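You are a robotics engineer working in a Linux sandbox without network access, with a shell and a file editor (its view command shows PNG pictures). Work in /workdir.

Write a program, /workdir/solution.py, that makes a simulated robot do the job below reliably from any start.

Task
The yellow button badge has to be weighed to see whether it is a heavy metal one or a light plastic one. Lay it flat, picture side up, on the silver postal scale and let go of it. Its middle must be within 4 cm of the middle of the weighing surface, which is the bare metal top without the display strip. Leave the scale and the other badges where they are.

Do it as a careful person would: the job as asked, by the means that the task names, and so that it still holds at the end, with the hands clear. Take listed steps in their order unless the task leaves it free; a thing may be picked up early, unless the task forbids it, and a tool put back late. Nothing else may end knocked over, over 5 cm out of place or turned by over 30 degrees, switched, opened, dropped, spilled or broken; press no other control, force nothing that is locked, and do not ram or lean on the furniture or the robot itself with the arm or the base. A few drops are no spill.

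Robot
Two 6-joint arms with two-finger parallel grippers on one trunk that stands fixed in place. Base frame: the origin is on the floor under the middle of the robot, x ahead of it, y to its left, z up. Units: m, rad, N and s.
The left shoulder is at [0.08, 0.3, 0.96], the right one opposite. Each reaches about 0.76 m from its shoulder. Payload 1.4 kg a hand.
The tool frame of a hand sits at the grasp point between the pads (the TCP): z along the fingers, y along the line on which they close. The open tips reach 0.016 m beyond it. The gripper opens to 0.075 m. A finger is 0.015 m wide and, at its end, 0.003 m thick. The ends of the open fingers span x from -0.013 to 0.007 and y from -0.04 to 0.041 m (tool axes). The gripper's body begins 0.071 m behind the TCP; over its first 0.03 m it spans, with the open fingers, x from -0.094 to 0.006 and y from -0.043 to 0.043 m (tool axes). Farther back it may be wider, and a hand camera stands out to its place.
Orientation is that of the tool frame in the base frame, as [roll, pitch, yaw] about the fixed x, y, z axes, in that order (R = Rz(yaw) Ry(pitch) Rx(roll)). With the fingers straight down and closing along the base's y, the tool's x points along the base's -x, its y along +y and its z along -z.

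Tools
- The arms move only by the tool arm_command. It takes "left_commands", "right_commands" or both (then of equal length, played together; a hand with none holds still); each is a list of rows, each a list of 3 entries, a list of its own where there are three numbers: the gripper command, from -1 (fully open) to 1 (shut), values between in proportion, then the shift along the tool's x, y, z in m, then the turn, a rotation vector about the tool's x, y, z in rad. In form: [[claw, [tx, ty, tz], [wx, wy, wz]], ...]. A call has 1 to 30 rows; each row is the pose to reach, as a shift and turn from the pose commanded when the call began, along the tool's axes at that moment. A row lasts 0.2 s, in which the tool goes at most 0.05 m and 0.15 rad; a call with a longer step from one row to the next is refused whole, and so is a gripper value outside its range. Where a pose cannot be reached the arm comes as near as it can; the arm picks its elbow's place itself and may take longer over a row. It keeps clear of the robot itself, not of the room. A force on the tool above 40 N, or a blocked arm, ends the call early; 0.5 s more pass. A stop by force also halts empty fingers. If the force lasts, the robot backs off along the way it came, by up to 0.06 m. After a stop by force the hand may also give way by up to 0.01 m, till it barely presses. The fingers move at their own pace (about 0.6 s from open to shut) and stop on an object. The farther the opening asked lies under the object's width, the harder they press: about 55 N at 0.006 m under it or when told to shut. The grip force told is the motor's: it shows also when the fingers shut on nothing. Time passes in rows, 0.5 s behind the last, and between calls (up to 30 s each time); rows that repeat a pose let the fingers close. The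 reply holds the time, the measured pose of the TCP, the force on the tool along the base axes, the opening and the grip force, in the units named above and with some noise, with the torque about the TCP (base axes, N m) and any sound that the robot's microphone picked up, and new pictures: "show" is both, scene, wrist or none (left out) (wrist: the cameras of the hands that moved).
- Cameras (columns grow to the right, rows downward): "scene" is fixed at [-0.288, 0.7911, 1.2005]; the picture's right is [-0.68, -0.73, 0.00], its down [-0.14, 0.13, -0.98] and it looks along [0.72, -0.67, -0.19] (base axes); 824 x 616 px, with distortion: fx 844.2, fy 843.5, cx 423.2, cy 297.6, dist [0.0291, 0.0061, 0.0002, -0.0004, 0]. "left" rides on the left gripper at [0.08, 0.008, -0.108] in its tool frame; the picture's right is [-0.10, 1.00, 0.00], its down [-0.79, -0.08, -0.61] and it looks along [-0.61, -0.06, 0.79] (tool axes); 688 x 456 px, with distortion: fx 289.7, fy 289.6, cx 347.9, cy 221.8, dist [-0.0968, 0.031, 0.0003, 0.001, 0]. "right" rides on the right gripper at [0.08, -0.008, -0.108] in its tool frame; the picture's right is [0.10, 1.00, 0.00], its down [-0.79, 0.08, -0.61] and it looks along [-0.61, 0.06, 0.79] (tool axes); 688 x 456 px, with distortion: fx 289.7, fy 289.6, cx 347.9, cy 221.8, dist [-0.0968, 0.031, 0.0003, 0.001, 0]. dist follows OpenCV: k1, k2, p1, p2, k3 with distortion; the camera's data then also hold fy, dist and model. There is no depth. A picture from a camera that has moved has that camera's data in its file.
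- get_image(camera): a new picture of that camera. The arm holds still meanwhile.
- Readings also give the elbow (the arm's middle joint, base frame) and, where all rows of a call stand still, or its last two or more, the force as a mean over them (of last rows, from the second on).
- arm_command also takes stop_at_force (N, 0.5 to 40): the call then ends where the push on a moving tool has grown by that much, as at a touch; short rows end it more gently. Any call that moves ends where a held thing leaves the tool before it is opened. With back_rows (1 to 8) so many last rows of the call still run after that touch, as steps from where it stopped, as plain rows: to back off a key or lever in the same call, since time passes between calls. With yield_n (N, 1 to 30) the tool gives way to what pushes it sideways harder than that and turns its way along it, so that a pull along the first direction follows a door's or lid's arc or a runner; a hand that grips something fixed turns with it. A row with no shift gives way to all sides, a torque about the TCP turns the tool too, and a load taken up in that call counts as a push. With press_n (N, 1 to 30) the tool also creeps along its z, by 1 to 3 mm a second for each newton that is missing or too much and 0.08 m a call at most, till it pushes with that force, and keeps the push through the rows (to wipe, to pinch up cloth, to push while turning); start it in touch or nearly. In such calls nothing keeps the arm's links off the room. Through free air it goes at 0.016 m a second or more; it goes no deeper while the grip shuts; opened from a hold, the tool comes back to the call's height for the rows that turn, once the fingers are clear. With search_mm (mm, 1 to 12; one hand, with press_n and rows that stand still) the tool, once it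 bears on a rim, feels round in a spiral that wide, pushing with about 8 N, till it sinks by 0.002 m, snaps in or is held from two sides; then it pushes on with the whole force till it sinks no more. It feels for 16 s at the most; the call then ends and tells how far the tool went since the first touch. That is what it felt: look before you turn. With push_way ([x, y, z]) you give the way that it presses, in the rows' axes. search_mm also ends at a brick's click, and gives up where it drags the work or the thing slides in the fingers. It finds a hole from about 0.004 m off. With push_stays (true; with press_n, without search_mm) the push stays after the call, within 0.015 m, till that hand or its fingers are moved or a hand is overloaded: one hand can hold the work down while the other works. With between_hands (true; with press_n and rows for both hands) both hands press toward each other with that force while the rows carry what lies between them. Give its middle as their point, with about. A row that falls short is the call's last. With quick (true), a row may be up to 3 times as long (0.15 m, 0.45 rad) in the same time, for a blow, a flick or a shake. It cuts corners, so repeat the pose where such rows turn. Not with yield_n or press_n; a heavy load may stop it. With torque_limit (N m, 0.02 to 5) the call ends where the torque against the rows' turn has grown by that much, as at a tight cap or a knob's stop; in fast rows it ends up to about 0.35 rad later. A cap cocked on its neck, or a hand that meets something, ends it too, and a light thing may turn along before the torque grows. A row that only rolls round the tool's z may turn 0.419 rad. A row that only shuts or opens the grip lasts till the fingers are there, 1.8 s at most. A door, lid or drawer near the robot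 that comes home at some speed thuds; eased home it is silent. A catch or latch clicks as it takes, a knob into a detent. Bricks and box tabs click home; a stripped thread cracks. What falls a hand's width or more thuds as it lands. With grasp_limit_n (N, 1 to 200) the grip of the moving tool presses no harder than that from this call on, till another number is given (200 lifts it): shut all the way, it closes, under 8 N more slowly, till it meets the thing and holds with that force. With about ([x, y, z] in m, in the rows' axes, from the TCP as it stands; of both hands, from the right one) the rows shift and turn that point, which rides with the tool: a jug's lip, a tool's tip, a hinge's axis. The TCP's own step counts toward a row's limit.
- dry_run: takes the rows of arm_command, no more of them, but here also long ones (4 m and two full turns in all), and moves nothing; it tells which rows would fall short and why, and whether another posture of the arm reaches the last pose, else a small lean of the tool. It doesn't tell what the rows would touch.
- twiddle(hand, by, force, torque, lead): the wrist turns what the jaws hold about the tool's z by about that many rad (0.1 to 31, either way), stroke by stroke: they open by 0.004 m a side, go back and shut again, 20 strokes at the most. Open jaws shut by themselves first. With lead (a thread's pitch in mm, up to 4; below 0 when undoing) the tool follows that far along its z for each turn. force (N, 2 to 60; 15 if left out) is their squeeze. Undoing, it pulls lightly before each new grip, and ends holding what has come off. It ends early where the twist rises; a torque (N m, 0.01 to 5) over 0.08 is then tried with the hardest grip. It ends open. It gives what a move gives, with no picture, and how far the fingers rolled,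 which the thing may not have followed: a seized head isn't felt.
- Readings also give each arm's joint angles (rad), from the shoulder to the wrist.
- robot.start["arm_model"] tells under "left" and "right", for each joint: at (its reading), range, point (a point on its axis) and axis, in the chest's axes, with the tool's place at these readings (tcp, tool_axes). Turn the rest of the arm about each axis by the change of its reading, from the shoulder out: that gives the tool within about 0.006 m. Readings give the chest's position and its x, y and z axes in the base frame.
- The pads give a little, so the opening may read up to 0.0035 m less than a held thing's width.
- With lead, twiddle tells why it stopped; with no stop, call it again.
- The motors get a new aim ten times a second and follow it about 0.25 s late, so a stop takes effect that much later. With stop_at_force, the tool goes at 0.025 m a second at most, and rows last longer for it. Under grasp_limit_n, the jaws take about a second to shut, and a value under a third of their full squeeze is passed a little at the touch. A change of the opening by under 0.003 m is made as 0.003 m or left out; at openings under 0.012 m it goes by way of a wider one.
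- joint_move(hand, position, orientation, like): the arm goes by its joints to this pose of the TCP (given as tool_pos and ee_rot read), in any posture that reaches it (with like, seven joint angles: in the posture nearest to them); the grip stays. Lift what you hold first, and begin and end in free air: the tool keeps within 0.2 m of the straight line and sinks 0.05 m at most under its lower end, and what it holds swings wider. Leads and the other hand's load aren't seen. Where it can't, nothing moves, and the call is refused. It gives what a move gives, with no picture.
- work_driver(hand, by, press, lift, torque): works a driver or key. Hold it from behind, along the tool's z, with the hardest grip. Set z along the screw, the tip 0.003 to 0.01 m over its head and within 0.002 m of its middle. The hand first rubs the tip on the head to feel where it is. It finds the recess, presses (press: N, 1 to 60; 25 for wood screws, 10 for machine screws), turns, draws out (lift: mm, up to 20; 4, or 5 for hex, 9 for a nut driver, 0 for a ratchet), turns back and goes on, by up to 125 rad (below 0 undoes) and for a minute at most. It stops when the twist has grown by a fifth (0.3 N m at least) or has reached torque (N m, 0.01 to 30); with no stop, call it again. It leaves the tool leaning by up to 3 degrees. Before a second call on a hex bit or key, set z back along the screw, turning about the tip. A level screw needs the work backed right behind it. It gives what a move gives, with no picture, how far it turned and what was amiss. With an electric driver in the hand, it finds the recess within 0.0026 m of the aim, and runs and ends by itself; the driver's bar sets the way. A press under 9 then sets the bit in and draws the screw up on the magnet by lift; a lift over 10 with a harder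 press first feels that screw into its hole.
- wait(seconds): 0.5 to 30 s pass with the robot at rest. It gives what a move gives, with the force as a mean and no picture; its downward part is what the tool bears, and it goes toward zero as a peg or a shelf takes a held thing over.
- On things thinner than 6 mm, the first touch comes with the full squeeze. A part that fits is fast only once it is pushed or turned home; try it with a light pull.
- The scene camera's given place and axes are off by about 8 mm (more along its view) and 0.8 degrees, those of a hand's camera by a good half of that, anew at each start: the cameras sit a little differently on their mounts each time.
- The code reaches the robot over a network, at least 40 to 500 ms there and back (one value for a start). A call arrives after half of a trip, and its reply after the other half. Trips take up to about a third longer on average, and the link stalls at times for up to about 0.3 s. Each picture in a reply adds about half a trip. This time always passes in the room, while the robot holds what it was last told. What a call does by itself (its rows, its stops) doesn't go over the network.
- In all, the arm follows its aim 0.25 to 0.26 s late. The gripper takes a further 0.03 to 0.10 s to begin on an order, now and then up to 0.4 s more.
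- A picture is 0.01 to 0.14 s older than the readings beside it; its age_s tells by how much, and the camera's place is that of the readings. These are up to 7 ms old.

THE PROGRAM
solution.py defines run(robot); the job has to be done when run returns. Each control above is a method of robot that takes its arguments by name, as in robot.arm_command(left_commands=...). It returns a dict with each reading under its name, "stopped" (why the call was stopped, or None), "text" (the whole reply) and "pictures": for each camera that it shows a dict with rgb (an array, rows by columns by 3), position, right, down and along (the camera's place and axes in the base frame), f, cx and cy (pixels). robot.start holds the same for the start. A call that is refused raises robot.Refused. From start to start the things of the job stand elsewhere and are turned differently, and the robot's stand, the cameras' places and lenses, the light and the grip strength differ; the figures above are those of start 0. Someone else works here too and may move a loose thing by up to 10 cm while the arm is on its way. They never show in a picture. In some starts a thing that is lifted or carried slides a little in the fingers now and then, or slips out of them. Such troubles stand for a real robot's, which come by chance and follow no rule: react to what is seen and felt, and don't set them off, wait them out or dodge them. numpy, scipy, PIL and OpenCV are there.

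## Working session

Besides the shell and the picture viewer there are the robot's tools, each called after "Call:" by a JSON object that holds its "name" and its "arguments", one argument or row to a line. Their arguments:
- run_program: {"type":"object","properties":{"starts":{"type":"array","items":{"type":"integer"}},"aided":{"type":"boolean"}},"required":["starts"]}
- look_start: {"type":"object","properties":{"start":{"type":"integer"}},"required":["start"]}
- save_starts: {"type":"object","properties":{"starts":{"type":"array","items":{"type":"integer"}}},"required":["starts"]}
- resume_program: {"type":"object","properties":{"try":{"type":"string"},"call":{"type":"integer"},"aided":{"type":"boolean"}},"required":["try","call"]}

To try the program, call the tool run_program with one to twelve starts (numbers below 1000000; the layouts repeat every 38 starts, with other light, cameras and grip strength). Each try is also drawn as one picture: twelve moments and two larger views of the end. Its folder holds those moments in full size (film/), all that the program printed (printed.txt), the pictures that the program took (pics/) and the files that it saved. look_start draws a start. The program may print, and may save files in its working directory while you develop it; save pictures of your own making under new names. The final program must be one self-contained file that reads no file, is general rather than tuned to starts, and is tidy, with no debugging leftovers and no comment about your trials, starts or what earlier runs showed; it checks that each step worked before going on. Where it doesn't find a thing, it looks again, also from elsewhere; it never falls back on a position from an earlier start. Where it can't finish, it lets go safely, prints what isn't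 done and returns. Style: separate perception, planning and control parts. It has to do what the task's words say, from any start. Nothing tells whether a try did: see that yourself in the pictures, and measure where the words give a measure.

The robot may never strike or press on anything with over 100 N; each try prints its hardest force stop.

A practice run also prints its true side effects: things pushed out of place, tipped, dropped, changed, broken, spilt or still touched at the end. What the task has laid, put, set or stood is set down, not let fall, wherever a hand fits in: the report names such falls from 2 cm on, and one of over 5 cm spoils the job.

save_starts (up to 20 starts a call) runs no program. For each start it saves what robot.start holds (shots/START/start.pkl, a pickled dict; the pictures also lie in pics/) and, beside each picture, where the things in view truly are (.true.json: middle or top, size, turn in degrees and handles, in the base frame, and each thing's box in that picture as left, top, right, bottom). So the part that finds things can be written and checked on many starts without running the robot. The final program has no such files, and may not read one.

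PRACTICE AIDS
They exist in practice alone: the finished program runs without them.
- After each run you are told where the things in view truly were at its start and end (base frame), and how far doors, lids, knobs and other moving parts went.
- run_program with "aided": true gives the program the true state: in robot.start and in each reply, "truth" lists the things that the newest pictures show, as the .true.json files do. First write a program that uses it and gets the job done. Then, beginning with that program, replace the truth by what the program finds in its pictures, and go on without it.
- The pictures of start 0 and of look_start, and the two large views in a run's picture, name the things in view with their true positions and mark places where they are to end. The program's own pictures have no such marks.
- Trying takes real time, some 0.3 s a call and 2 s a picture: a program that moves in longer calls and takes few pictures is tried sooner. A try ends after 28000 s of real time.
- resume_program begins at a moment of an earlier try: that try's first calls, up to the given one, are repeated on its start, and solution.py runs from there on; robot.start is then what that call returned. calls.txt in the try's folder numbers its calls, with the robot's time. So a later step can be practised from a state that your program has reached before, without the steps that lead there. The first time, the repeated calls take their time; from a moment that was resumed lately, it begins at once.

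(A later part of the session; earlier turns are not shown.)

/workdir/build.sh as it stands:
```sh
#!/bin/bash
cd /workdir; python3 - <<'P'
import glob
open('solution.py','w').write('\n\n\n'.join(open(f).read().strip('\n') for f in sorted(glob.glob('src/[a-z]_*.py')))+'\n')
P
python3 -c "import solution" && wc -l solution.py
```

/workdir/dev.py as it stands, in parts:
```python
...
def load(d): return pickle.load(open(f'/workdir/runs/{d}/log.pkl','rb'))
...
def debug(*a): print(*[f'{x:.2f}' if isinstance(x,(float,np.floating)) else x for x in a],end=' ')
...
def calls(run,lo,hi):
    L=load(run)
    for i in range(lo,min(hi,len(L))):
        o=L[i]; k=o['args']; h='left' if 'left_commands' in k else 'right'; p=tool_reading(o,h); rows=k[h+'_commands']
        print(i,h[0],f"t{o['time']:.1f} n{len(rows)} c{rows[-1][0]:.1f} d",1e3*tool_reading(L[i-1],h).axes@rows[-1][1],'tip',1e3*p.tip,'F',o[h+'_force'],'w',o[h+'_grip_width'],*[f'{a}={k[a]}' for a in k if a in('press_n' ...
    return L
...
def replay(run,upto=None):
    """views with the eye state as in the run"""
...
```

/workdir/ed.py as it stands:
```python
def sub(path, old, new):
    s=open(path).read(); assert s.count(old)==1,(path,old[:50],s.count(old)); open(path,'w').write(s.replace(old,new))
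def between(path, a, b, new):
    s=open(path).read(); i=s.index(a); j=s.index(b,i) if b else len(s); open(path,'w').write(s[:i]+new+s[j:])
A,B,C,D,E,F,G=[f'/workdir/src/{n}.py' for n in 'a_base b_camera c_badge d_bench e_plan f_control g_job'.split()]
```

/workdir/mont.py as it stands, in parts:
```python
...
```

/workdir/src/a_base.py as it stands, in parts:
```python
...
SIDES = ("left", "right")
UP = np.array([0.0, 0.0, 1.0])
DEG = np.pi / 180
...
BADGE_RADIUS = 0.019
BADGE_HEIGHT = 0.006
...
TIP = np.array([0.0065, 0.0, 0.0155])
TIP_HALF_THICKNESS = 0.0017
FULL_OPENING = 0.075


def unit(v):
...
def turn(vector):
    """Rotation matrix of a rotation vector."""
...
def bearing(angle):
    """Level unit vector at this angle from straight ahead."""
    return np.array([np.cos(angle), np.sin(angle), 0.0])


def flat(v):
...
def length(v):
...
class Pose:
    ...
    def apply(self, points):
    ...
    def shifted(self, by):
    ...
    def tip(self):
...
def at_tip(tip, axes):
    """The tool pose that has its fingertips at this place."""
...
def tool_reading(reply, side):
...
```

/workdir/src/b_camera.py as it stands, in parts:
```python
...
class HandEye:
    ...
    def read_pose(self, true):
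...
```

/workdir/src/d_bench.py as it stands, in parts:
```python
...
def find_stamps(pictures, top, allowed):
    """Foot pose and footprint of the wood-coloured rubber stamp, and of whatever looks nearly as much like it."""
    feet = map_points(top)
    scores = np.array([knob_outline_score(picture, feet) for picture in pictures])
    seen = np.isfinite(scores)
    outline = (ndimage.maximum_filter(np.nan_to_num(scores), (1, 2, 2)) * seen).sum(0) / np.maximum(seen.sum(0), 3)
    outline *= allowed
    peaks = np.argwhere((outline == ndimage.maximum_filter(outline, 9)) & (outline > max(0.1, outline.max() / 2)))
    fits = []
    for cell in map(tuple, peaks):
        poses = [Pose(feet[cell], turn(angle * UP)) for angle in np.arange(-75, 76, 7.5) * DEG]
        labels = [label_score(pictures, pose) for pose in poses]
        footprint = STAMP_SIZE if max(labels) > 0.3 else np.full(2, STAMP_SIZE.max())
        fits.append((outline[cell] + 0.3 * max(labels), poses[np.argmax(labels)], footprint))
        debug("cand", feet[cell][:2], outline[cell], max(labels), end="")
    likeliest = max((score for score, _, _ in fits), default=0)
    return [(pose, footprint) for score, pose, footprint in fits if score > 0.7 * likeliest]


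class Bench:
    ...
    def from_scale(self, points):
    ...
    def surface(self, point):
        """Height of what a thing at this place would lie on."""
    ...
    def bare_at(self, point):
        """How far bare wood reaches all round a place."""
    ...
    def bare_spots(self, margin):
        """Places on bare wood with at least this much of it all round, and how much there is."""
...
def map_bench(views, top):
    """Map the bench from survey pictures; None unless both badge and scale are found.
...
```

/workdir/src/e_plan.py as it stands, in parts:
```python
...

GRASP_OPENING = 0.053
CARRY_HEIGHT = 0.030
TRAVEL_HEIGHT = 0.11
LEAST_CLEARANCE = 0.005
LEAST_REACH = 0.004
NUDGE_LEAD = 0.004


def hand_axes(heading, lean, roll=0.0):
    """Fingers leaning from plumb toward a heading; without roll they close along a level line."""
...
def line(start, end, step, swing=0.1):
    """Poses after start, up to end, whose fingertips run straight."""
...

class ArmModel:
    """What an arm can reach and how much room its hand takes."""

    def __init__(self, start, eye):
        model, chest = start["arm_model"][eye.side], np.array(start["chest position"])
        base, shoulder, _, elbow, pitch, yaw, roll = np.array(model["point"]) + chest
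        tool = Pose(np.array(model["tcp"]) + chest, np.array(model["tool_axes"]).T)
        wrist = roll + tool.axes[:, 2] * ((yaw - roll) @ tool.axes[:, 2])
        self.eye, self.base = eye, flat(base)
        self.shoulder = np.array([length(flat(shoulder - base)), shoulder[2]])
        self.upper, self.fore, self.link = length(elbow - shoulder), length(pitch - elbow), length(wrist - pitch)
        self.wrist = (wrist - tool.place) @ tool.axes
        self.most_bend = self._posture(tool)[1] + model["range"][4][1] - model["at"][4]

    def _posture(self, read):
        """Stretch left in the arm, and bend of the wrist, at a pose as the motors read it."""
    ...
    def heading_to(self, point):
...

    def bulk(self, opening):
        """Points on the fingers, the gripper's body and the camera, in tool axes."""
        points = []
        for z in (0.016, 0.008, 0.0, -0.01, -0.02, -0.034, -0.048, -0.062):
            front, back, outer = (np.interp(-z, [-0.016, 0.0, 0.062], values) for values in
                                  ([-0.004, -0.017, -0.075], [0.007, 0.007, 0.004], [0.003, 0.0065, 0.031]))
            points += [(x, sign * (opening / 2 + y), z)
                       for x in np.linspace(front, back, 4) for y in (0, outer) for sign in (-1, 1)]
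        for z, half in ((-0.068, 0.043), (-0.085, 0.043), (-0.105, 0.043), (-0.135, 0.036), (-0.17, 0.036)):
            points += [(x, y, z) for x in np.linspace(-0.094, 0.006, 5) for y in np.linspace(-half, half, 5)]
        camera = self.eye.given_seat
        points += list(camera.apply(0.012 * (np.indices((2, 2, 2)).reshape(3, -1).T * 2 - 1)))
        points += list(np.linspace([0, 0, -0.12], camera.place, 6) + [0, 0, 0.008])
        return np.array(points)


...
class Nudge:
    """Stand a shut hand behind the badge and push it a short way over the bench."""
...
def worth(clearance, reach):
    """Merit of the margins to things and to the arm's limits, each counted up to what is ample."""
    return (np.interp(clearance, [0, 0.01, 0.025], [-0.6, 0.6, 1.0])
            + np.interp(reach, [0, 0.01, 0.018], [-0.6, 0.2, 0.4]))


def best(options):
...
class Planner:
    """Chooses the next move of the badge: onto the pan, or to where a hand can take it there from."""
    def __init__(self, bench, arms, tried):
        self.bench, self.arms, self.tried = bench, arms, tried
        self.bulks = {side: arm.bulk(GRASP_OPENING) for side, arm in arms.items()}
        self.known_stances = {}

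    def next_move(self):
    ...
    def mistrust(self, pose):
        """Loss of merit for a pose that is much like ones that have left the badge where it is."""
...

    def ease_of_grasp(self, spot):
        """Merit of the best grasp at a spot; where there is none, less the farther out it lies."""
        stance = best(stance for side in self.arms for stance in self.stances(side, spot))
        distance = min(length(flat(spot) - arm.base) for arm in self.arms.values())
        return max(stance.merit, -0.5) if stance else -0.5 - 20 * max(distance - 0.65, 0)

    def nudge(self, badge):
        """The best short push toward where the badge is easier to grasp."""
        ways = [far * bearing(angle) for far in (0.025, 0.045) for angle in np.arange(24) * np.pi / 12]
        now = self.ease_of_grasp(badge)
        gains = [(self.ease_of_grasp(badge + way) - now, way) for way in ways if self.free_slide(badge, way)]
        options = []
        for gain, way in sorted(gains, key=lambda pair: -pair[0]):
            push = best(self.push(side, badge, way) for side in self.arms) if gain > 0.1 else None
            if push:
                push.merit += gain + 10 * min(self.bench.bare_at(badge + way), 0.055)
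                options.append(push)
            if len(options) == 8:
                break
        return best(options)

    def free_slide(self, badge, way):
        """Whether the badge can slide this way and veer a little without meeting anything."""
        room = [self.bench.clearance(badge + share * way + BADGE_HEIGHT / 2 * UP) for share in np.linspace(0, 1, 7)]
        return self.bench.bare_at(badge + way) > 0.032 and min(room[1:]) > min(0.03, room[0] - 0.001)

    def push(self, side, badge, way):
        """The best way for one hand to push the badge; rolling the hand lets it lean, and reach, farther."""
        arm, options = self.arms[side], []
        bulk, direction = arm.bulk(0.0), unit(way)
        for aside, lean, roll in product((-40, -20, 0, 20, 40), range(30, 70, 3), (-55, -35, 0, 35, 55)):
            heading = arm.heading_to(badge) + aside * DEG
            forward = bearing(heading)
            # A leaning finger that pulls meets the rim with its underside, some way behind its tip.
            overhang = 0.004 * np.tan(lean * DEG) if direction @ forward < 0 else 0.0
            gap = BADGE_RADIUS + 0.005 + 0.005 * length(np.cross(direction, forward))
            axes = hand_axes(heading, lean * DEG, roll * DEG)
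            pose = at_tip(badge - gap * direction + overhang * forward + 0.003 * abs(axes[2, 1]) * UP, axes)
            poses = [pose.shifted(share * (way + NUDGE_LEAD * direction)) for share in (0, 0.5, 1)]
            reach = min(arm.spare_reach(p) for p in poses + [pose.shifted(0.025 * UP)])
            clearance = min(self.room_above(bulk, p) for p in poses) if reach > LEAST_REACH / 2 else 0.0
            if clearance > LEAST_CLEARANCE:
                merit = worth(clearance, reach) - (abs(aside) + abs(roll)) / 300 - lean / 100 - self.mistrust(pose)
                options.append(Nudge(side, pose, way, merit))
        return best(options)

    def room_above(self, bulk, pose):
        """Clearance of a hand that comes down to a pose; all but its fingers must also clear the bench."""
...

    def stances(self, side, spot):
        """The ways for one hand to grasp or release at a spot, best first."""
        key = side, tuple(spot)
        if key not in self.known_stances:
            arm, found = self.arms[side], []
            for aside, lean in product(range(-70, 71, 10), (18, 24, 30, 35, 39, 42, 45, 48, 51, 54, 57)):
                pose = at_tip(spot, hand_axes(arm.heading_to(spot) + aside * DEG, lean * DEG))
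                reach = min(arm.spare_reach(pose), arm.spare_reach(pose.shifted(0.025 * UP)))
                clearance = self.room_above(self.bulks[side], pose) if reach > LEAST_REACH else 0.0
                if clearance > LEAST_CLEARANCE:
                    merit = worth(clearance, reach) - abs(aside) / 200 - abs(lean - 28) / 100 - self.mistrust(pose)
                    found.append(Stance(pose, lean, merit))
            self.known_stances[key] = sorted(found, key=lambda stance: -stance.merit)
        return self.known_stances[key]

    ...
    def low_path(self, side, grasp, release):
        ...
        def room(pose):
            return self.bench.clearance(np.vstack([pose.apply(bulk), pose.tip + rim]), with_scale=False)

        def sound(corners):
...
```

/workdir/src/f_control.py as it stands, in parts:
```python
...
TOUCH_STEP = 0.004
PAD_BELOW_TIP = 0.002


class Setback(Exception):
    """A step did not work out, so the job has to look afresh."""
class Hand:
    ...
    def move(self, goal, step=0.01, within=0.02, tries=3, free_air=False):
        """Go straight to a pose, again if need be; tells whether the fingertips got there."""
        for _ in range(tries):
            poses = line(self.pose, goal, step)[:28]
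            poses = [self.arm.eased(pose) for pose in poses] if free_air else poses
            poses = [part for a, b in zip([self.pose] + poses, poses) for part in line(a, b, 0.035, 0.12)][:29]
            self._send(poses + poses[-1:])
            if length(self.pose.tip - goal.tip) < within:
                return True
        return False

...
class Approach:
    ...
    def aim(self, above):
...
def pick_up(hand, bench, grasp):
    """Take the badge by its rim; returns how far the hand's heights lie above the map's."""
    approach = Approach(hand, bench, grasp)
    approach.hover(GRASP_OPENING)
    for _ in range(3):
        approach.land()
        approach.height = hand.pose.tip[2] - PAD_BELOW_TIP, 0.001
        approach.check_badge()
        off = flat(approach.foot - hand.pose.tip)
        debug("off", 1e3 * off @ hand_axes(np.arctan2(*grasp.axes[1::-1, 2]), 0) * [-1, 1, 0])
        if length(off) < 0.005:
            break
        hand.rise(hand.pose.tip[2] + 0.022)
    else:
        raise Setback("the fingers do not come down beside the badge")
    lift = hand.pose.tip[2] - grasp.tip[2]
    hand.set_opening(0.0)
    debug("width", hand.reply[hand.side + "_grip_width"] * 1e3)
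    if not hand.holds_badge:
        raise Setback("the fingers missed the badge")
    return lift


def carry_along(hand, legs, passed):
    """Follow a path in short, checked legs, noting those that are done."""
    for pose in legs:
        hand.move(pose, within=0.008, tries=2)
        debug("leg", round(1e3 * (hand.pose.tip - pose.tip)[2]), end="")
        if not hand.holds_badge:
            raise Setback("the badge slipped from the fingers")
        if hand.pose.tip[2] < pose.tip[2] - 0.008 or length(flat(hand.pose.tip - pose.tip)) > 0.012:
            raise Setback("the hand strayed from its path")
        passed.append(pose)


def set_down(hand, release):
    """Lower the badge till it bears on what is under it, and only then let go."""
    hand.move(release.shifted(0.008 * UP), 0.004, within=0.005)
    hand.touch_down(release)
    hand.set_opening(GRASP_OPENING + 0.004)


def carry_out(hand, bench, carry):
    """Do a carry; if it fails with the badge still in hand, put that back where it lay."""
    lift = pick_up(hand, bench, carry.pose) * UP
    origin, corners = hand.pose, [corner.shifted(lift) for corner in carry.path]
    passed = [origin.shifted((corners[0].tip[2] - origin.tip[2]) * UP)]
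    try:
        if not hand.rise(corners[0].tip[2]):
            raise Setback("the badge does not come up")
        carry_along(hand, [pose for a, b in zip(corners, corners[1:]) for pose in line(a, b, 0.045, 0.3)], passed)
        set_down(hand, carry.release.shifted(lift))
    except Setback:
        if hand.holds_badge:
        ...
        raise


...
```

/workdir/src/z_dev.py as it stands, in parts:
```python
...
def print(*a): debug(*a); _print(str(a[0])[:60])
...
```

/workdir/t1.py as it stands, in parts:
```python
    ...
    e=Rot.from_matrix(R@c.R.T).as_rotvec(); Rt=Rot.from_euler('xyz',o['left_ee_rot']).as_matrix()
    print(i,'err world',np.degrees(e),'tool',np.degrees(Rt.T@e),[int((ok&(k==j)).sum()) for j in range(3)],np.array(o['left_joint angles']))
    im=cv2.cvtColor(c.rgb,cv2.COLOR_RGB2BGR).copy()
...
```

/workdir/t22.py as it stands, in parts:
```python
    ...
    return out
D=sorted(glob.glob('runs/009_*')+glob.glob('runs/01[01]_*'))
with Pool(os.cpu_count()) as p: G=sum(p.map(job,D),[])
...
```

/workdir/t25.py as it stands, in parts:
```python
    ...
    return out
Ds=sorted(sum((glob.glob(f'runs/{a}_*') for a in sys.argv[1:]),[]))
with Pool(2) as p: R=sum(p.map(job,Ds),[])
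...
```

```bash
cd /workdir && sed -i 's/outline > max(0.1, outline.max() \/ 2)/outline > max(0.05, outline.max() \/ 2)/' src/d_bench.py && cat > t26.py <<'EOF'
# carry heights (reading above the grasp height) call by call
from dev import *
import os,sys
for d in sorted(sum((glob.glob(f'runs/{a}_*') for a in sys.argv[1:]),[])):
    L=load(os.path.basename(d)); cur=None
    for i,o in enumerate(L[1:],1):
        h='left' if 'left_commands' in o['args'] else 'right'; p=tool_reading(o,h); held=0.03<o[h+'_grip_width']<0.04
        if held and cur is None: cur=[]; z0=p.tip; prev=p.tip
        elif held: cur.append(f"{1e3*(p.tip[2]-z0[2]):.0f}"+('>' if length(flat(p.tip-prev))>.015 else '')); prev=p.tip
        elif cur is not None: print(os.path.basename(d)[1:].replace('start',''),h[0],*cur[:12]); cur=None
EOF
python t26.py 009 010 011
```

```text
09_0 l 30 16> 26 32> 32> 29> 31> 30> 41> 34 28 26
09_23 l 21 17 28 28> 30> 29> 31> 31> 31 30 30 29
09_25 l 10 24 29 31> 31> 30> 31> 16 14 8 4 2
09_25 r 9 20 25 36> 36> 38> 31> 18 25 19 18 18
09_27 l 15 20 21 28 34> 29> 30> 31> 32> 31 27 28
09_6 l 21 26 23> 29> 29> 30> 31> 37> 17 9 5 2
09_6 r 3 23 34 41> 32 28> 33> 29> 30> 29 20 19
10_1 l 4 27 40> 34 26> 34> 30> 29> 31> 31> 28 24
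10_10 l 8 22 33 38> 30 29> 32> 30> 30> 30> 27 23
10_11 r 10 25 26> 32> 30> 30> 30 30 29 24 21 18
10_12 l 11 24 28 33> 30> 39> 32 30> 31> 29> 28 21
10_14 l 4 31 40> 30 29> 32> 30> 30> 30> 30> 28 22
10_2 l 13 22 28 39> 30 29> 30> 30> 25 24 20 19
10_3 l 19 32 15> 27 32> 37> 40> 33 29> 27> 22 22
10_4 l 15 24 20 29 30> 31> 30> 23 9 4 1 0
10_4 r 6 20 34 41> 30 30> 29> 32> 30> 26 21 19
10_5 l 10 23 33 38> 30 29> 31> 30> 26 21 21 21
10_7 l 20 26 24> 31> 29> 31> 35> 33 26 22 20 19
10_8 l 17 25 25> 43> 29 32> 26 25 25 25 24 24
10_9 r 12 18 24 33> 30> 31> 30> 32> 30> 28 28 28
11_13 l 8 22 33 39> 29 31> 30> 30> 30> 30 26 22
11_15 l 23 28 19> 31 34> 22 6 4 -0 -0 -1 -1
11_15 r 6 18 32 43> 32 29> 30> 30> 29> 29 21 18
11_16 l 9 24 34> 42> 31 29> 31> 30> 29> 29 24 24
11_17 l 9 21 32 38> 29 30> 29> 30> 30> 28 20 20
11_18 l 6 22 34 32> 40> 30 29> 31> 30> 31> 30 27
11_20 l 24 30 17> 30 32> 32> 12 8 6 4 2 1
11_20 r 8 20 30 32> 42> 31 29> 32> 31> 26 18 19
11_21 l 24 30 23> 26 33> 33> 32> 31> 30 30 28 28
11_22 l 32 17> 29 29> 31> 10 7 7 5 3 3 -0
11_22 l 25 27 20> 26 34> 31> 15 11 10 5 3 2
11_22 r 11 20 24 30 35> 38> 34> 30> 29 19 17 17
11_24 l 7 25 46> 29 29> 29> 32>
11_24 l -0 3 3 5 8 32 9 15> 6 4 2 2
11_26 l 6 26 43> 31 28> 30> 31> 29> 29 25 21 21
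11_47 r 23 29 23> 29> 31> 31> 30> 30> 27 25 25 22
11_52 r 23 32 15> 32 30> 31> 32> 29> 29 31 28 26
```

```bash
cd /workdir && python - <<'EOF'
from ed import *
sub(E,'''            for aside, lean in product(range(-70, 71, 10), (18, 24, 30, 35, 39, 42, 45, 48, 51, 54, 57)):
                pose = at_tip(spot, hand_axes(arm.heading_to(spot) + aside * DEG, lean * DEG))
''','''            for aside, lean in product(range(-70, 71, 10), (18, 24, 30, 35, 39, 42, 45, 48, 51, 54, 57)):
                heading = arm.heading_to(spot) + aside * DEG
                pose = at_tip(spot - GRASP_SHORT * bearing(heading), hand_axes(heading, lean * DEG))
''')
sub(E,'GRASP_OPENING = 0.053\n','GRASP_OPENING = 0.053\n# The pads hold best with their lowest corners a little short of the badge\'s middle.\nGRASP_SHORT = 0.002\n')
sub(F,'''        off = flat(approach.foot - hand.pose.tip)
''','''        off = flat(approach.aim(0).tip - hand.pose.tip)
''')
sub(F,'if length(off) < 0.005:','if length(off) < 0.0045:')
between(F,'def carry_along','def set_down','''def carry_along(hand, start, end, passed):
    """Carry the badge along a line in checked legs, noting those that are done.

    The first legs are short, because the hand bobs while its joints change direction.
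    """
    poses, stride = line(start, end, 0.007, 0.05), 1
    while poses:
        pose, poses, stride = poses[:stride][-1], poses[stride:], min(stride + 1, 6)
        hand.move(pose, within=0.006)
        debug("leg", round(1e3 * (hand.pose.tip - pose.tip)[2]), end="")
        if not hand.holds_badge:
            raise Setback("the badge slipped from the fingers")
        if hand.pose.tip[2] < pose.tip[2] - 0.008 or length(flat(hand.pose.tip - pose.tip)) > 0.012:
            raise Setback("the hand strayed from its path")
        passed.append(pose)


''')
sub(F,'''        carry_along(hand, [pose for a, b in zip(corners, corners[1:]) for pose in line(a, b, 0.045, 0.3)], passed)
''','''        for start, end in zip(corners, corners[1:]):
            carry_along(hand, start, end, passed)
''')
EOF
./build.sh
cat > mkmaps.py <<'EOF'
from dev import *
import dev,os
dev.debug=lambda *a,**k:None
from multiprocessing import Pool
def job(d):
    run=os.path.basename(d); L,V,eye=replay(run,16); B=map_bench(list(V.values()),None)
    for e in eye.values(): e.gradients=None
    s=int(run.split('start')[1]); pickle.dump((B,{h:ArmModel(L[0],eye[h]) for h in SIDES}),open(f'tmp/map{s}.pkl','wb'))
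with Pool(2) as p: p.map(job,sorted(glob.glob('runs/009_*')+glob.glob('runs/01[01]_*')))
EOF
python mkmaps.py; ls tmp/map*.pkl | wc -l
cat > t27.py <<'EOF'
# planner coverage: random displaced badges
from dev import *
import dev,os,sys,time
dev.debug=lambda *a,**k:None
from multiprocessing import Pool
MODE=sys.argv[1]; N=int(sys.argv[2])
def chain(B,arms,p):
    seq=[]; B.badge=flat(p)+B.surface(p)*UP
    for k in range(6):
        m=Planner(B,arms,[]).next_move()
        if m is None: return seq+['NONE']
        seq.append(('N' if isinstance(m,Nudge) else 'C')+m.side[0]+f'{m.merit:.1f}')
        p=B.badge+m.way if isinstance(m,Nudge) else m.release.tip; B.badge=flat(p)+B.surface(p)*UP
        if length(flat(B.badge-B.pan))<.03: return seq
    return seq+['LOOP']
def job(s):
    B,arms=pickle.load(open(f'tmp/map{s}.pkl','rb')); b0=B.badge.copy(); rng=np.random.default_rng(s); out=[]
    while len(out)<N:
        if MODE=='move':
            p=b0+rng.uniform(.05,.10)*bearing(rng.uniform(0,7))
            if B.bare_at(p)<.027: continue
        else:
            p=b0+(flat(B.pan-b0))*rng.uniform(0,1)+.01*bearing(rng.uniform(0,7))
            if not(.019<B.from_scale(p)<.03 or -.03<B.from_scale(p)<-.002): continue
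        t0=time.time(); out.append((s,p,min(length(flat(p)-a.base) for a in arms.values()),B.from_scale(p),chain(B,arms,p),time.time()-t0))
    return out
S=[s for s in range(28) if os.path.exists(f'tmp/map{s}.pkl')]
with Pool(2) as p: R=sum(p.map(job,S,1),[])
pickle.dump(R,open(f'tmp/cover_{MODE}.pkl','wb'))
bad=[r for r in R if r[4][-1] in('NONE','LOOP')]
print(len(R),'bad',len(bad),'nudged',sum(any(x[0]=='N' and x!='NONE' for x in r[4]) for r in R),'weak',sum(any(x[0]=='C' and float(x[2:])<.4 for x in r[4]) for r in R),'time max',max(r[5] for r in R))
for r in bad: print(r[0],np.round(r[1][:2]*1e3),f'D {r[2]:.3f} scale {r[3]:.3f}',*r[4])
EOF
time python t27.py move 10
```

```text
1266 solution.py
29
270 bad 25 nudged 18 weak 0 time max 14.5516357421875
0 [750. 245.] D 0.692 scale 0.177 Nl0.5 NONE
0 [788. 249.] D 0.730 scale 0.191 NONE
0 [772. 259.] D 0.713 scale 0.196 NONE
0 [789. 241.] D 0.731 scale 0.184 NONE
0 [788. 261.] D 0.729 scale 0.203 NONE
0 [727. 321.] D 0.667 scale 0.248 NONE
0 [731. 278.] D 0.671 scale 0.207 NONE
3 [674. 134.] D 0.636 scale 0.218 NONE
3 [702. 129.] D 0.665 scale 0.217 NONE
3 [721. 102.] D 0.690 scale 0.195 NONE
4 [762.  39.] D 0.749 scale 0.107 NONE
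4 [774.   8.] D 0.772 scale 0.077 NONE
4 [759.  13.] D 0.756 scale 0.080 NONE
4 [747.  17.] D 0.742 scale 0.084 NONE
16 [702. 139.] D 0.662 scale 0.191 Nl0.9 NONE
23 [766. 264.] D 0.707 scale 0.143 NONE
23 [806. 198.] D 0.753 scale 0.112 NONE
23 [800. 199.] D 0.747 scale 0.108 NONE
23 [775. 158.] D 0.729 scale 0.063 NONE
27 [806. 121.] D 0.768 scale 0.109 NONE
27 [798. 207.] D 0.743 scale 0.172 NONE
27 [757. 254.] D 0.698 scale 0.202 Nl-0.5 NONE
27 [829. 193.] D 0.776 scale 0.177 NONE
27 [710. 271.] D 0.650 scale 0.214 NONE
27 [819. 186.] D 0.767 scale 0.165 NONE
real	3m16.383s
user	5m46.736s
sys	0m0.195s
```

```bash
cd /workdir; python - <<'EOF'
from dev import *
L,V,eye=replay('009_start27',30)
m=L[0]['arm_model']['left']; print(np.array(m['range']).T, m['at']); print(np.array(m['axis']))
a=ArmModel(L[0],eye['left'])
for i in range(21,31):
    o=L[i]; p=tool_reading(o,'left'); d=tool_reading(L[i-1],'left').axes@o['args']['left_commands'][-1][1]; h=a.heading_to(p.tip)
    print(i,len(o['args']['left_commands']),'d',1e3*turn(-h*UP)@d,'r',round(length(flat(p.tip)-a.base),4),'z',round(p.tip[2],4),'lean',round(np.degrees(np.arccos(-p.axes[2,2])),1),'post',np.array(a._posture(p)),a.most_bend.round(2),o['left_joint angles'])
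print([l for l in L[24]['text'].split('\n') if 'reach' in l])
EOF
```

```text
[[-2.58 -1.54  0.    0.03 -1.54  0.03 -2.06]
 [ 3.02  2.06  0.    3.05  1.54  3.11  2.06]] [-0.00803, 0.46618, 0.0, 1.62822, 1.04423, 1.5619, -0.00593]
[[ 0.    0.   -1.  ]
 [-0.01  1.    0.  ]
 [ 0.    0.    0.  ]
 [-0.01  1.    0.  ]
 [-0.01  1.    0.  ]
 [ 1.    0.01  0.  ]
 [-0.    0.01  1.  ]]
21 7 d [  1.13   3.33 -50.17] r 0.7232 z 0.9394 lean 72.7 post [0.01 0.33] 1.78 [0.321, 1.232, 0.0, 0.586, 0.096, 2.065, -0.806]
22 1 d [0. 0. 0.] r 0.7232 z 0.9393 lean 72.7 post [0.01 0.33] 1.78 [0.321, 1.232, 0.0, 0.588, 0.096, 2.065, -0.806]
23 7 d [ -2.91  -0.19 -25.83] r 0.7154 z 0.9078 lean 65.7 post [0.   0.57] 1.78 [0.318, 1.351, 0.0, 0.367, 0.335, 2.051, -0.785]
24 3 d [ 3.72 -1.18  4.27] r 0.7155 z 0.9081 lean 65.7 post [0.   0.58] 1.78 [0.318, 1.351, 0.0, 0.365, 0.337, 2.051, -0.785]
25 3 d [ 3.61 -1.09  3.97] r 0.7149 z 0.9143 lean 65.6 post [0.   0.63] 1.78 [0.318, 1.363, 0.0, 0.314, 0.377, 2.049, -0.784]
26 1 d [0. 0. 0.] r 0.715 z 0.9142 lean 65.6 post [0.   0.63] 1.78 [0.318, 1.363, 0.0, 0.314, 0.377, 2.049, -0.784]
27 5 d [ 2.85 -0.28 -9.15] r 0.7143 z 0.9153 lean 65.4 post [-0.    0.66] 1.78 [0.318, 1.384, 0.0, 0.265, 0.41, 2.049, -0.775]
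28 5 d [  3.42  -0.7  -10.35] r 0.7126 z 0.9018 lean 64.4 post [0.   0.61] 1.78 [0.318, 1.367, 0.0, 0.34, 0.374, 2.049, -0.771]
29 3 d [ 5.02 -0.55  3.05] r 0.7125 z 0.9013 lean 64.3 post [0.   0.63] 1.78 [0.318, 1.367, 0.0, 0.34, 0.374, 2.049, -0.773]
30 4 d [ 5.03 -0.65  3.45] r 0.7124 z 0.8998 lean 64.4 post [0.  0.6] 1.78 [0.318, 1.351, 0.0, 0.379, 0.349, 2.049, -0.773]
['left hand out of reach, approached as far as the arm can: row 1 (row 1: the arm is stretched; short by 0.003 m and 0.017 rad)']
```

```bash
cd /workdir && python - <<'EOF'
from ed import *
between(E,'        self.most_bend = ','    def bulk','''        self.most_bend = self._posture(tool).bend + model["range"][4][1] - model["at"][4]
        self.most_roll = model["range"][6][1]

    def _posture(self, read):
        """How the arm stands at a pose as the motors read it."""
        wrist = read.apply(self.wrist)
        outward = unit(flat(wrist - self.base))
        pitch = np.arctan2(read.axes[2, 2], read.axes[:, 2] @ outward)
        span = np.array([(wrist - self.base) @ outward, wrist[2]]) - self.link * bearing(pitch)[:2] - self.shoulder
        cosine = (span @ span + self.fore ** 2 - self.upper ** 2) / (2 * self.fore * length(span))
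        forearm = np.arctan2(span[1], span[0]) - np.arccos(np.clip(cosine, -1, 1))
        link, fore, across = bearing(np.array([pitch, forearm, pitch - np.pi / 2]))[:, :2] @ [outward, UP]
        spine = wrist - np.array([(0, 0), (self.link / 2, 0), (self.link, 0), (self.link, 0.05)]) @ [link, fore]
        return Posture(self.upper + self.fore - length(span), forearm - pitch,
                       np.arccos(np.clip(read.axes[:, 0] @ across, -1, 1)), spine)

    def spare_reach(self, pose):
        """Margin to the arm's limits in metres, counting ten degrees of wrist as about 2 cm."""
        posture = self._posture(self.eye.read_pose(pose))
        return min(posture.stretch, 0.12 * (self.most_bend - posture.bend), 0.12 * (self.most_roll - posture.roll))

    def spine(self, pose):
        return self._posture(self.eye.read_pose(pose)).spine

    def heading_to(self, point):
        return np.arctan2(point[1] - self.base[1], point[0] - self.base[0])

    def eased(self, pose, most):
        """A pose leaned outward as far as it takes to be in reach, by so many degrees at most."""
        pivot, poses = np.cross(bearing(self.heading_to(pose.tip)), UP), []
        for extra in range(most + 1):
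            poses.append(at_tip(pose.tip, turn(pivot * extra * DEG) @ pose.axes))
            if self.spare_reach(poses[-1]) > 0.005:
                break
        return max(poses, key=self.spare_reach)

''')
sub(E,'class ArmModel:','''def finger_points(opening, depths):
    """Points round both fingers at these places along them, in tool axes."""
    points = []
    for z in depths:
        front, back, outer = (np.interp(-z, [-0.016, 0.0, 0.062], values) for values in
                              ([-0.004, -0.017, -0.075], [0.007, 0.007, 0.004], [0.003, 0.0065, 0.031]))
        points += [(x, sign * (opening / 2 + y), z)
                   for x in np.linspace(front, back, 4) for y in (0, outer) for sign in (-1, 1)]
    return np.array(points)


@dataclass
class Posture:
    """The stretch left in an arm, its wrist's bend and roll, and points along the middle of wrist and forearm."""
    stretch: float
    bend: float
    roll: float
    spine: np.ndarray


class ArmModel:''')
between(E,'        points = []\n        for z in (0.016, 0.008','        for z, half in','''        points = list(finger_points(opening, (0.016, 0.008, 0.0, -0.01, -0.02, -0.034, -0.048, -0.062)))
''')
sub(A,'''    """Level unit vector at this angle from straight ahead."""
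    return np.array([np.cos(angle), np.sin(angle), 0.0])''','''    """Level unit vector at this angle from straight ahead; one for each, if there are several."""
    return np.array([np.cos(angle), np.sin(angle), 0.0 * angle]).T''')
sub(E,'''        self.bulks = {side: arm.bulk(GRASP_OPENING) for side, arm in arms.items()}
''','''        self.open_bulks, self.shut_bulks = ({side: arm.bulk(opening) for side, arm in arms.items()}
                                            for opening in (GRASP_OPENING, 0.0))
        self.fingertips = finger_points(0.0, np.arange(0.016, -0.01, -0.002)) - TIP
''')
between(E,'    def ease_of_grasp','    def stances','''    def nudge(self, badge):
        """The best short push toward places where the badge is easier to grasp."""
        spots, _ = self.bench.bare_spots(0.03)
        goals = []
        for spot in spots[np.argsort(length(spots - badge))][:150]:
            stance = best(stance for side in self.arms for stance in self.stances(side, spot))
            if stance and stance.merit > 0.4:
                goals.append((spot, stance.merit))
            if len(goals) == 20:
                break

        def promise(place):
            return max((min(merit, 1.0) - 25 * length(spot - place) for spot, merit in goals), default=0)

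        ways = [far * way for far in (0.025, 0.045) for way in bearing(np.arange(24) * np.pi / 12)]
        gains = [(promise(badge + way) - promise(badge), way) for way in ways if self.free_slide(badge, way)]
        options = []
        for gain, way in sorted(gains, key=lambda pair: -pair[0]):
            push = best(self.push(side, badge, way) for side in self.arms) if gain > 0.05 else None
            if push:
                push.merit += gain + 10 * min(self.bench.bare_at(badge + way), 0.055)
                options.append(push)
            if len(options) == 8:
                break
        return best(options)

    def free_slide(self, badge, way):
        """Whether the badge can slide this way and veer a little without meeting anything."""
        room = [self.bench.clearance(badge + share * way + BADGE_HEIGHT / 2 * UP) for share in np.linspace(0, 1, 7)]
        return self.bench.bare_at(badge + way) > 0.028 and min(room[1:]) > min(0.03, room[0] - 0.001)

    def behind(self, badge, direction, axes):
        """The pose in which shut fingers stand on the bench, about to push the badge through its middle."""
        points = self.fingertips @ axes.T
        lowest = points[:, 2].min()
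        low = points[points[:, 2] < lowest + BADGE_HEIGHT - PAD_BELOW_TIP]
        contact = flat(low[np.argmax(low @ direction)])
        return at_tip(badge - (BADGE_RADIUS + NUDGE_GAP) * direction - contact - lowest * UP, axes)

    def push(self, side, badge, way):
        """The best way for one hand to push the badge; rolling the hand lets it lean, and reach, farther."""
        arm, direction, options = self.arms[side], unit(way), []
        for aside, roll in product(range(-75, 76, 15), (-90, -55, -30, 0, 30, 55, 90)):
            for lean in (24, 33, 42, 48, 54, 57, 60, 62, 64):
                axes = hand_axes(arm.heading_to(badge) + aside * DEG, lean * DEG, roll * DEG)
                pose = self.behind(badge, direction, axes)
                poses = [pose.shifted(share * (way + NUDGE_GAP * direction)) for share in (0, 0.5, 1)]
                reach = min(arm.spare_reach(poses[0]), arm.spare_reach(poses[-1]))
                clearance = min(self.room(side, self.shut_bulks, p) for p in poses) if reach > 0 else 0.0
                if clearance > LEAST_CLEARANCE:
                    merit = worth(clearance, reach) - (abs(aside) + abs(roll)) / 300 - lean / 100 - self.mistrust(pose)
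                    options.append(Nudge(side, pose, way, merit))
                if reach > AMPLE_REACH:
                    break
        return best(options)

    def room(self, side, bulks, pose):
        """Clearance of a hand and its wrist at a pose; all but the fingers must also clear the bench."""
        points = pose.apply(bulks[side])
        floor = self.bench.surface(pose.tip)
        body = points[bulks[side][:, 2] < -0.04]
        below = np.where(self.bench.from_scale(body) < 0.01, floor, self.bench.top)
        return min(self.bench.clearance(points, with_scale=floor == self.bench.top), 1.5 * np.min(body[:, 2] - below),
                   self.bench.clearance(self.arms[side].spine(pose)) - WRIST_RADIUS)

''')
sub(E,'self.room_above(self.bulks[side], pose)','self.room(side, self.open_bulks, pose)')
sub(E,'NUDGE_LEAD = 0.004\n','AMPLE_REACH = 0.018\nNUDGE_GAP = 0.003\n')
sub(E,'[0, 0.01, 0.018], [-0.6, 0.2, 0.4]','[0, 0.01, AMPLE_REACH], [-0.6, 0.2, 0.4]')
sub(E,'''            return self.bench.clearance(np.vstack([pose.apply(bulk), pose.tip + rim]), with_scale=False)
''','''            return min(self.bench.clearance(np.vstack([pose.apply(bulk), pose.tip + rim]), with_scale=False),
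                       self.bench.clearance(arm.spine(pose)) - WRIST_RADIUS)
''')
sub(A,'FULL_OPENING = 0.075\n','PAD_BELOW_TIP = 0.002\nFULL_OPENING = 0.075\nWRIST_RADIUS = 0.04\n')
sub(F,'PAD_BELOW_TIP = 0.002\n','')
s=open(F).read().replace('NUDGE_LEAD','NUDGE_GAP')
s=s.replace("            poses = [self.arm.eased(pose) for pose in poses] if free_air else poses\n","            poses = [self.arm.eased(pose, 30 if free_air else 3) for pose in poses]\n")
open(F,'w').write(s)
EOF
./build.sh; python mkmaps.py; python - <<'EOF'
from dev import *
L,V,eye=replay('009_start27',30); a=ArmModel(L[0],eye['left'])
for i in (0,5,21,30):
    p=a._posture(tool_reading(L[i],'left')); print(p.roll,L[i]['left_joint angles'][6],p.bend-a.most_bend+1.54,L[i]['left_joint angles'][4],p.spine[[0,2,3]].ravel(),L[i]['left_elbow'])
EOF
time python t27.py move 10
```

```text
1307 solution.py
0.006637132663590306 -0.005 1.0481702407745004 1.044 [0.44 0.3  1.05 0.44 0.3  1.13 0.39 0.3  1.14] [0.1992, 0.301, 1.1961]
0.277515223091014 -0.276 1.385385252095153 1.382 [0.29 0.42 1.28 0.26 0.4  1.35 0.22 0.38 1.33] [0.0661, 0.3029, 1.224]
0.807501996658252 -0.806 0.09796783280828247 0.096 [0.62 0.11 1.02 0.55 0.14 1.05 0.51 0.15 1.05] [0.3151, 0.215, 1.0479]
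0.7741365516774485 -0.773 0.36042958907343614 0.349 [0.62 0.11 1.   0.56 0.14 1.04 0.52 0.15 1.03] [0.3239, 0.2129, 1.0169]
270 bad 19 nudged 22 weak 0 time max 42.40000128746033
0 [788. 249.] D 0.730 scale 0.191 NONE
0 [772. 259.] D 0.713 scale 0.196 NONE
0 [789. 241.] D 0.731 scale 0.184 NONE
0 [788. 261.] D 0.729 scale 0.203 NONE
0 [727. 321.] D 0.667 scale 0.248 NONE
0 [731. 278.] D 0.671 scale 0.207 NONE
3 [721. 102.] D 0.690 scale 0.195 NONE
4 [762.  39.] D 0.749 scale 0.107 NONE
4 [774.   8.] D 0.772 scale 0.077 NONE
4 [759.  13.] D 0.756 scale 0.080 NONE
23 [806. 198.] D 0.753 scale 0.112 NONE
23 [800. 199.] D 0.747 scale 0.108 Nl-0.1 NONE
23 [775. 158.] D 0.729 scale 0.063 NONE
27 [806. 121.] D 0.768 scale 0.109 NONE
27 [798. 207.] D 0.743 scale 0.172 NONE
27 [757. 254.] D 0.698 scale 0.202 NONE
27 [829. 193.] D 0.776 scale 0.177 NONE
27 [710. 271.] D 0.650 scale 0.214 NONE
27 [819. 186.] D 0.767 scale 0.165 NONE
real	5m22.426s
user	9m18.778s
sys	0m0.266s
```

```bash
cd /workdir; time python t27.py drop 6
```

```text
162 bad 2 nudged 5 weak 0 time max 11.596336603164673
6 [710. -43.] D 0.699 scale -0.024 NONE
23 [666. 157.] D 0.623 scale 0.024 NONE
real	0m55.994s
user	1m43.646s
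sys	0m0.198s
```

```bash
cd /workdir && ./build.sh; wc -l src/*.py solution.py
```

```text
1307 solution.py
   100 src/a_base.py
   186 src/b_camera.py
   142 src/c_badge.py
   228 src/d_bench.py
   319 src/e_plan.py
   223 src/f_control.py
    78 src/g_job.py
    30 src/z_dev.py
  1307 solution.py
  2613 total
```

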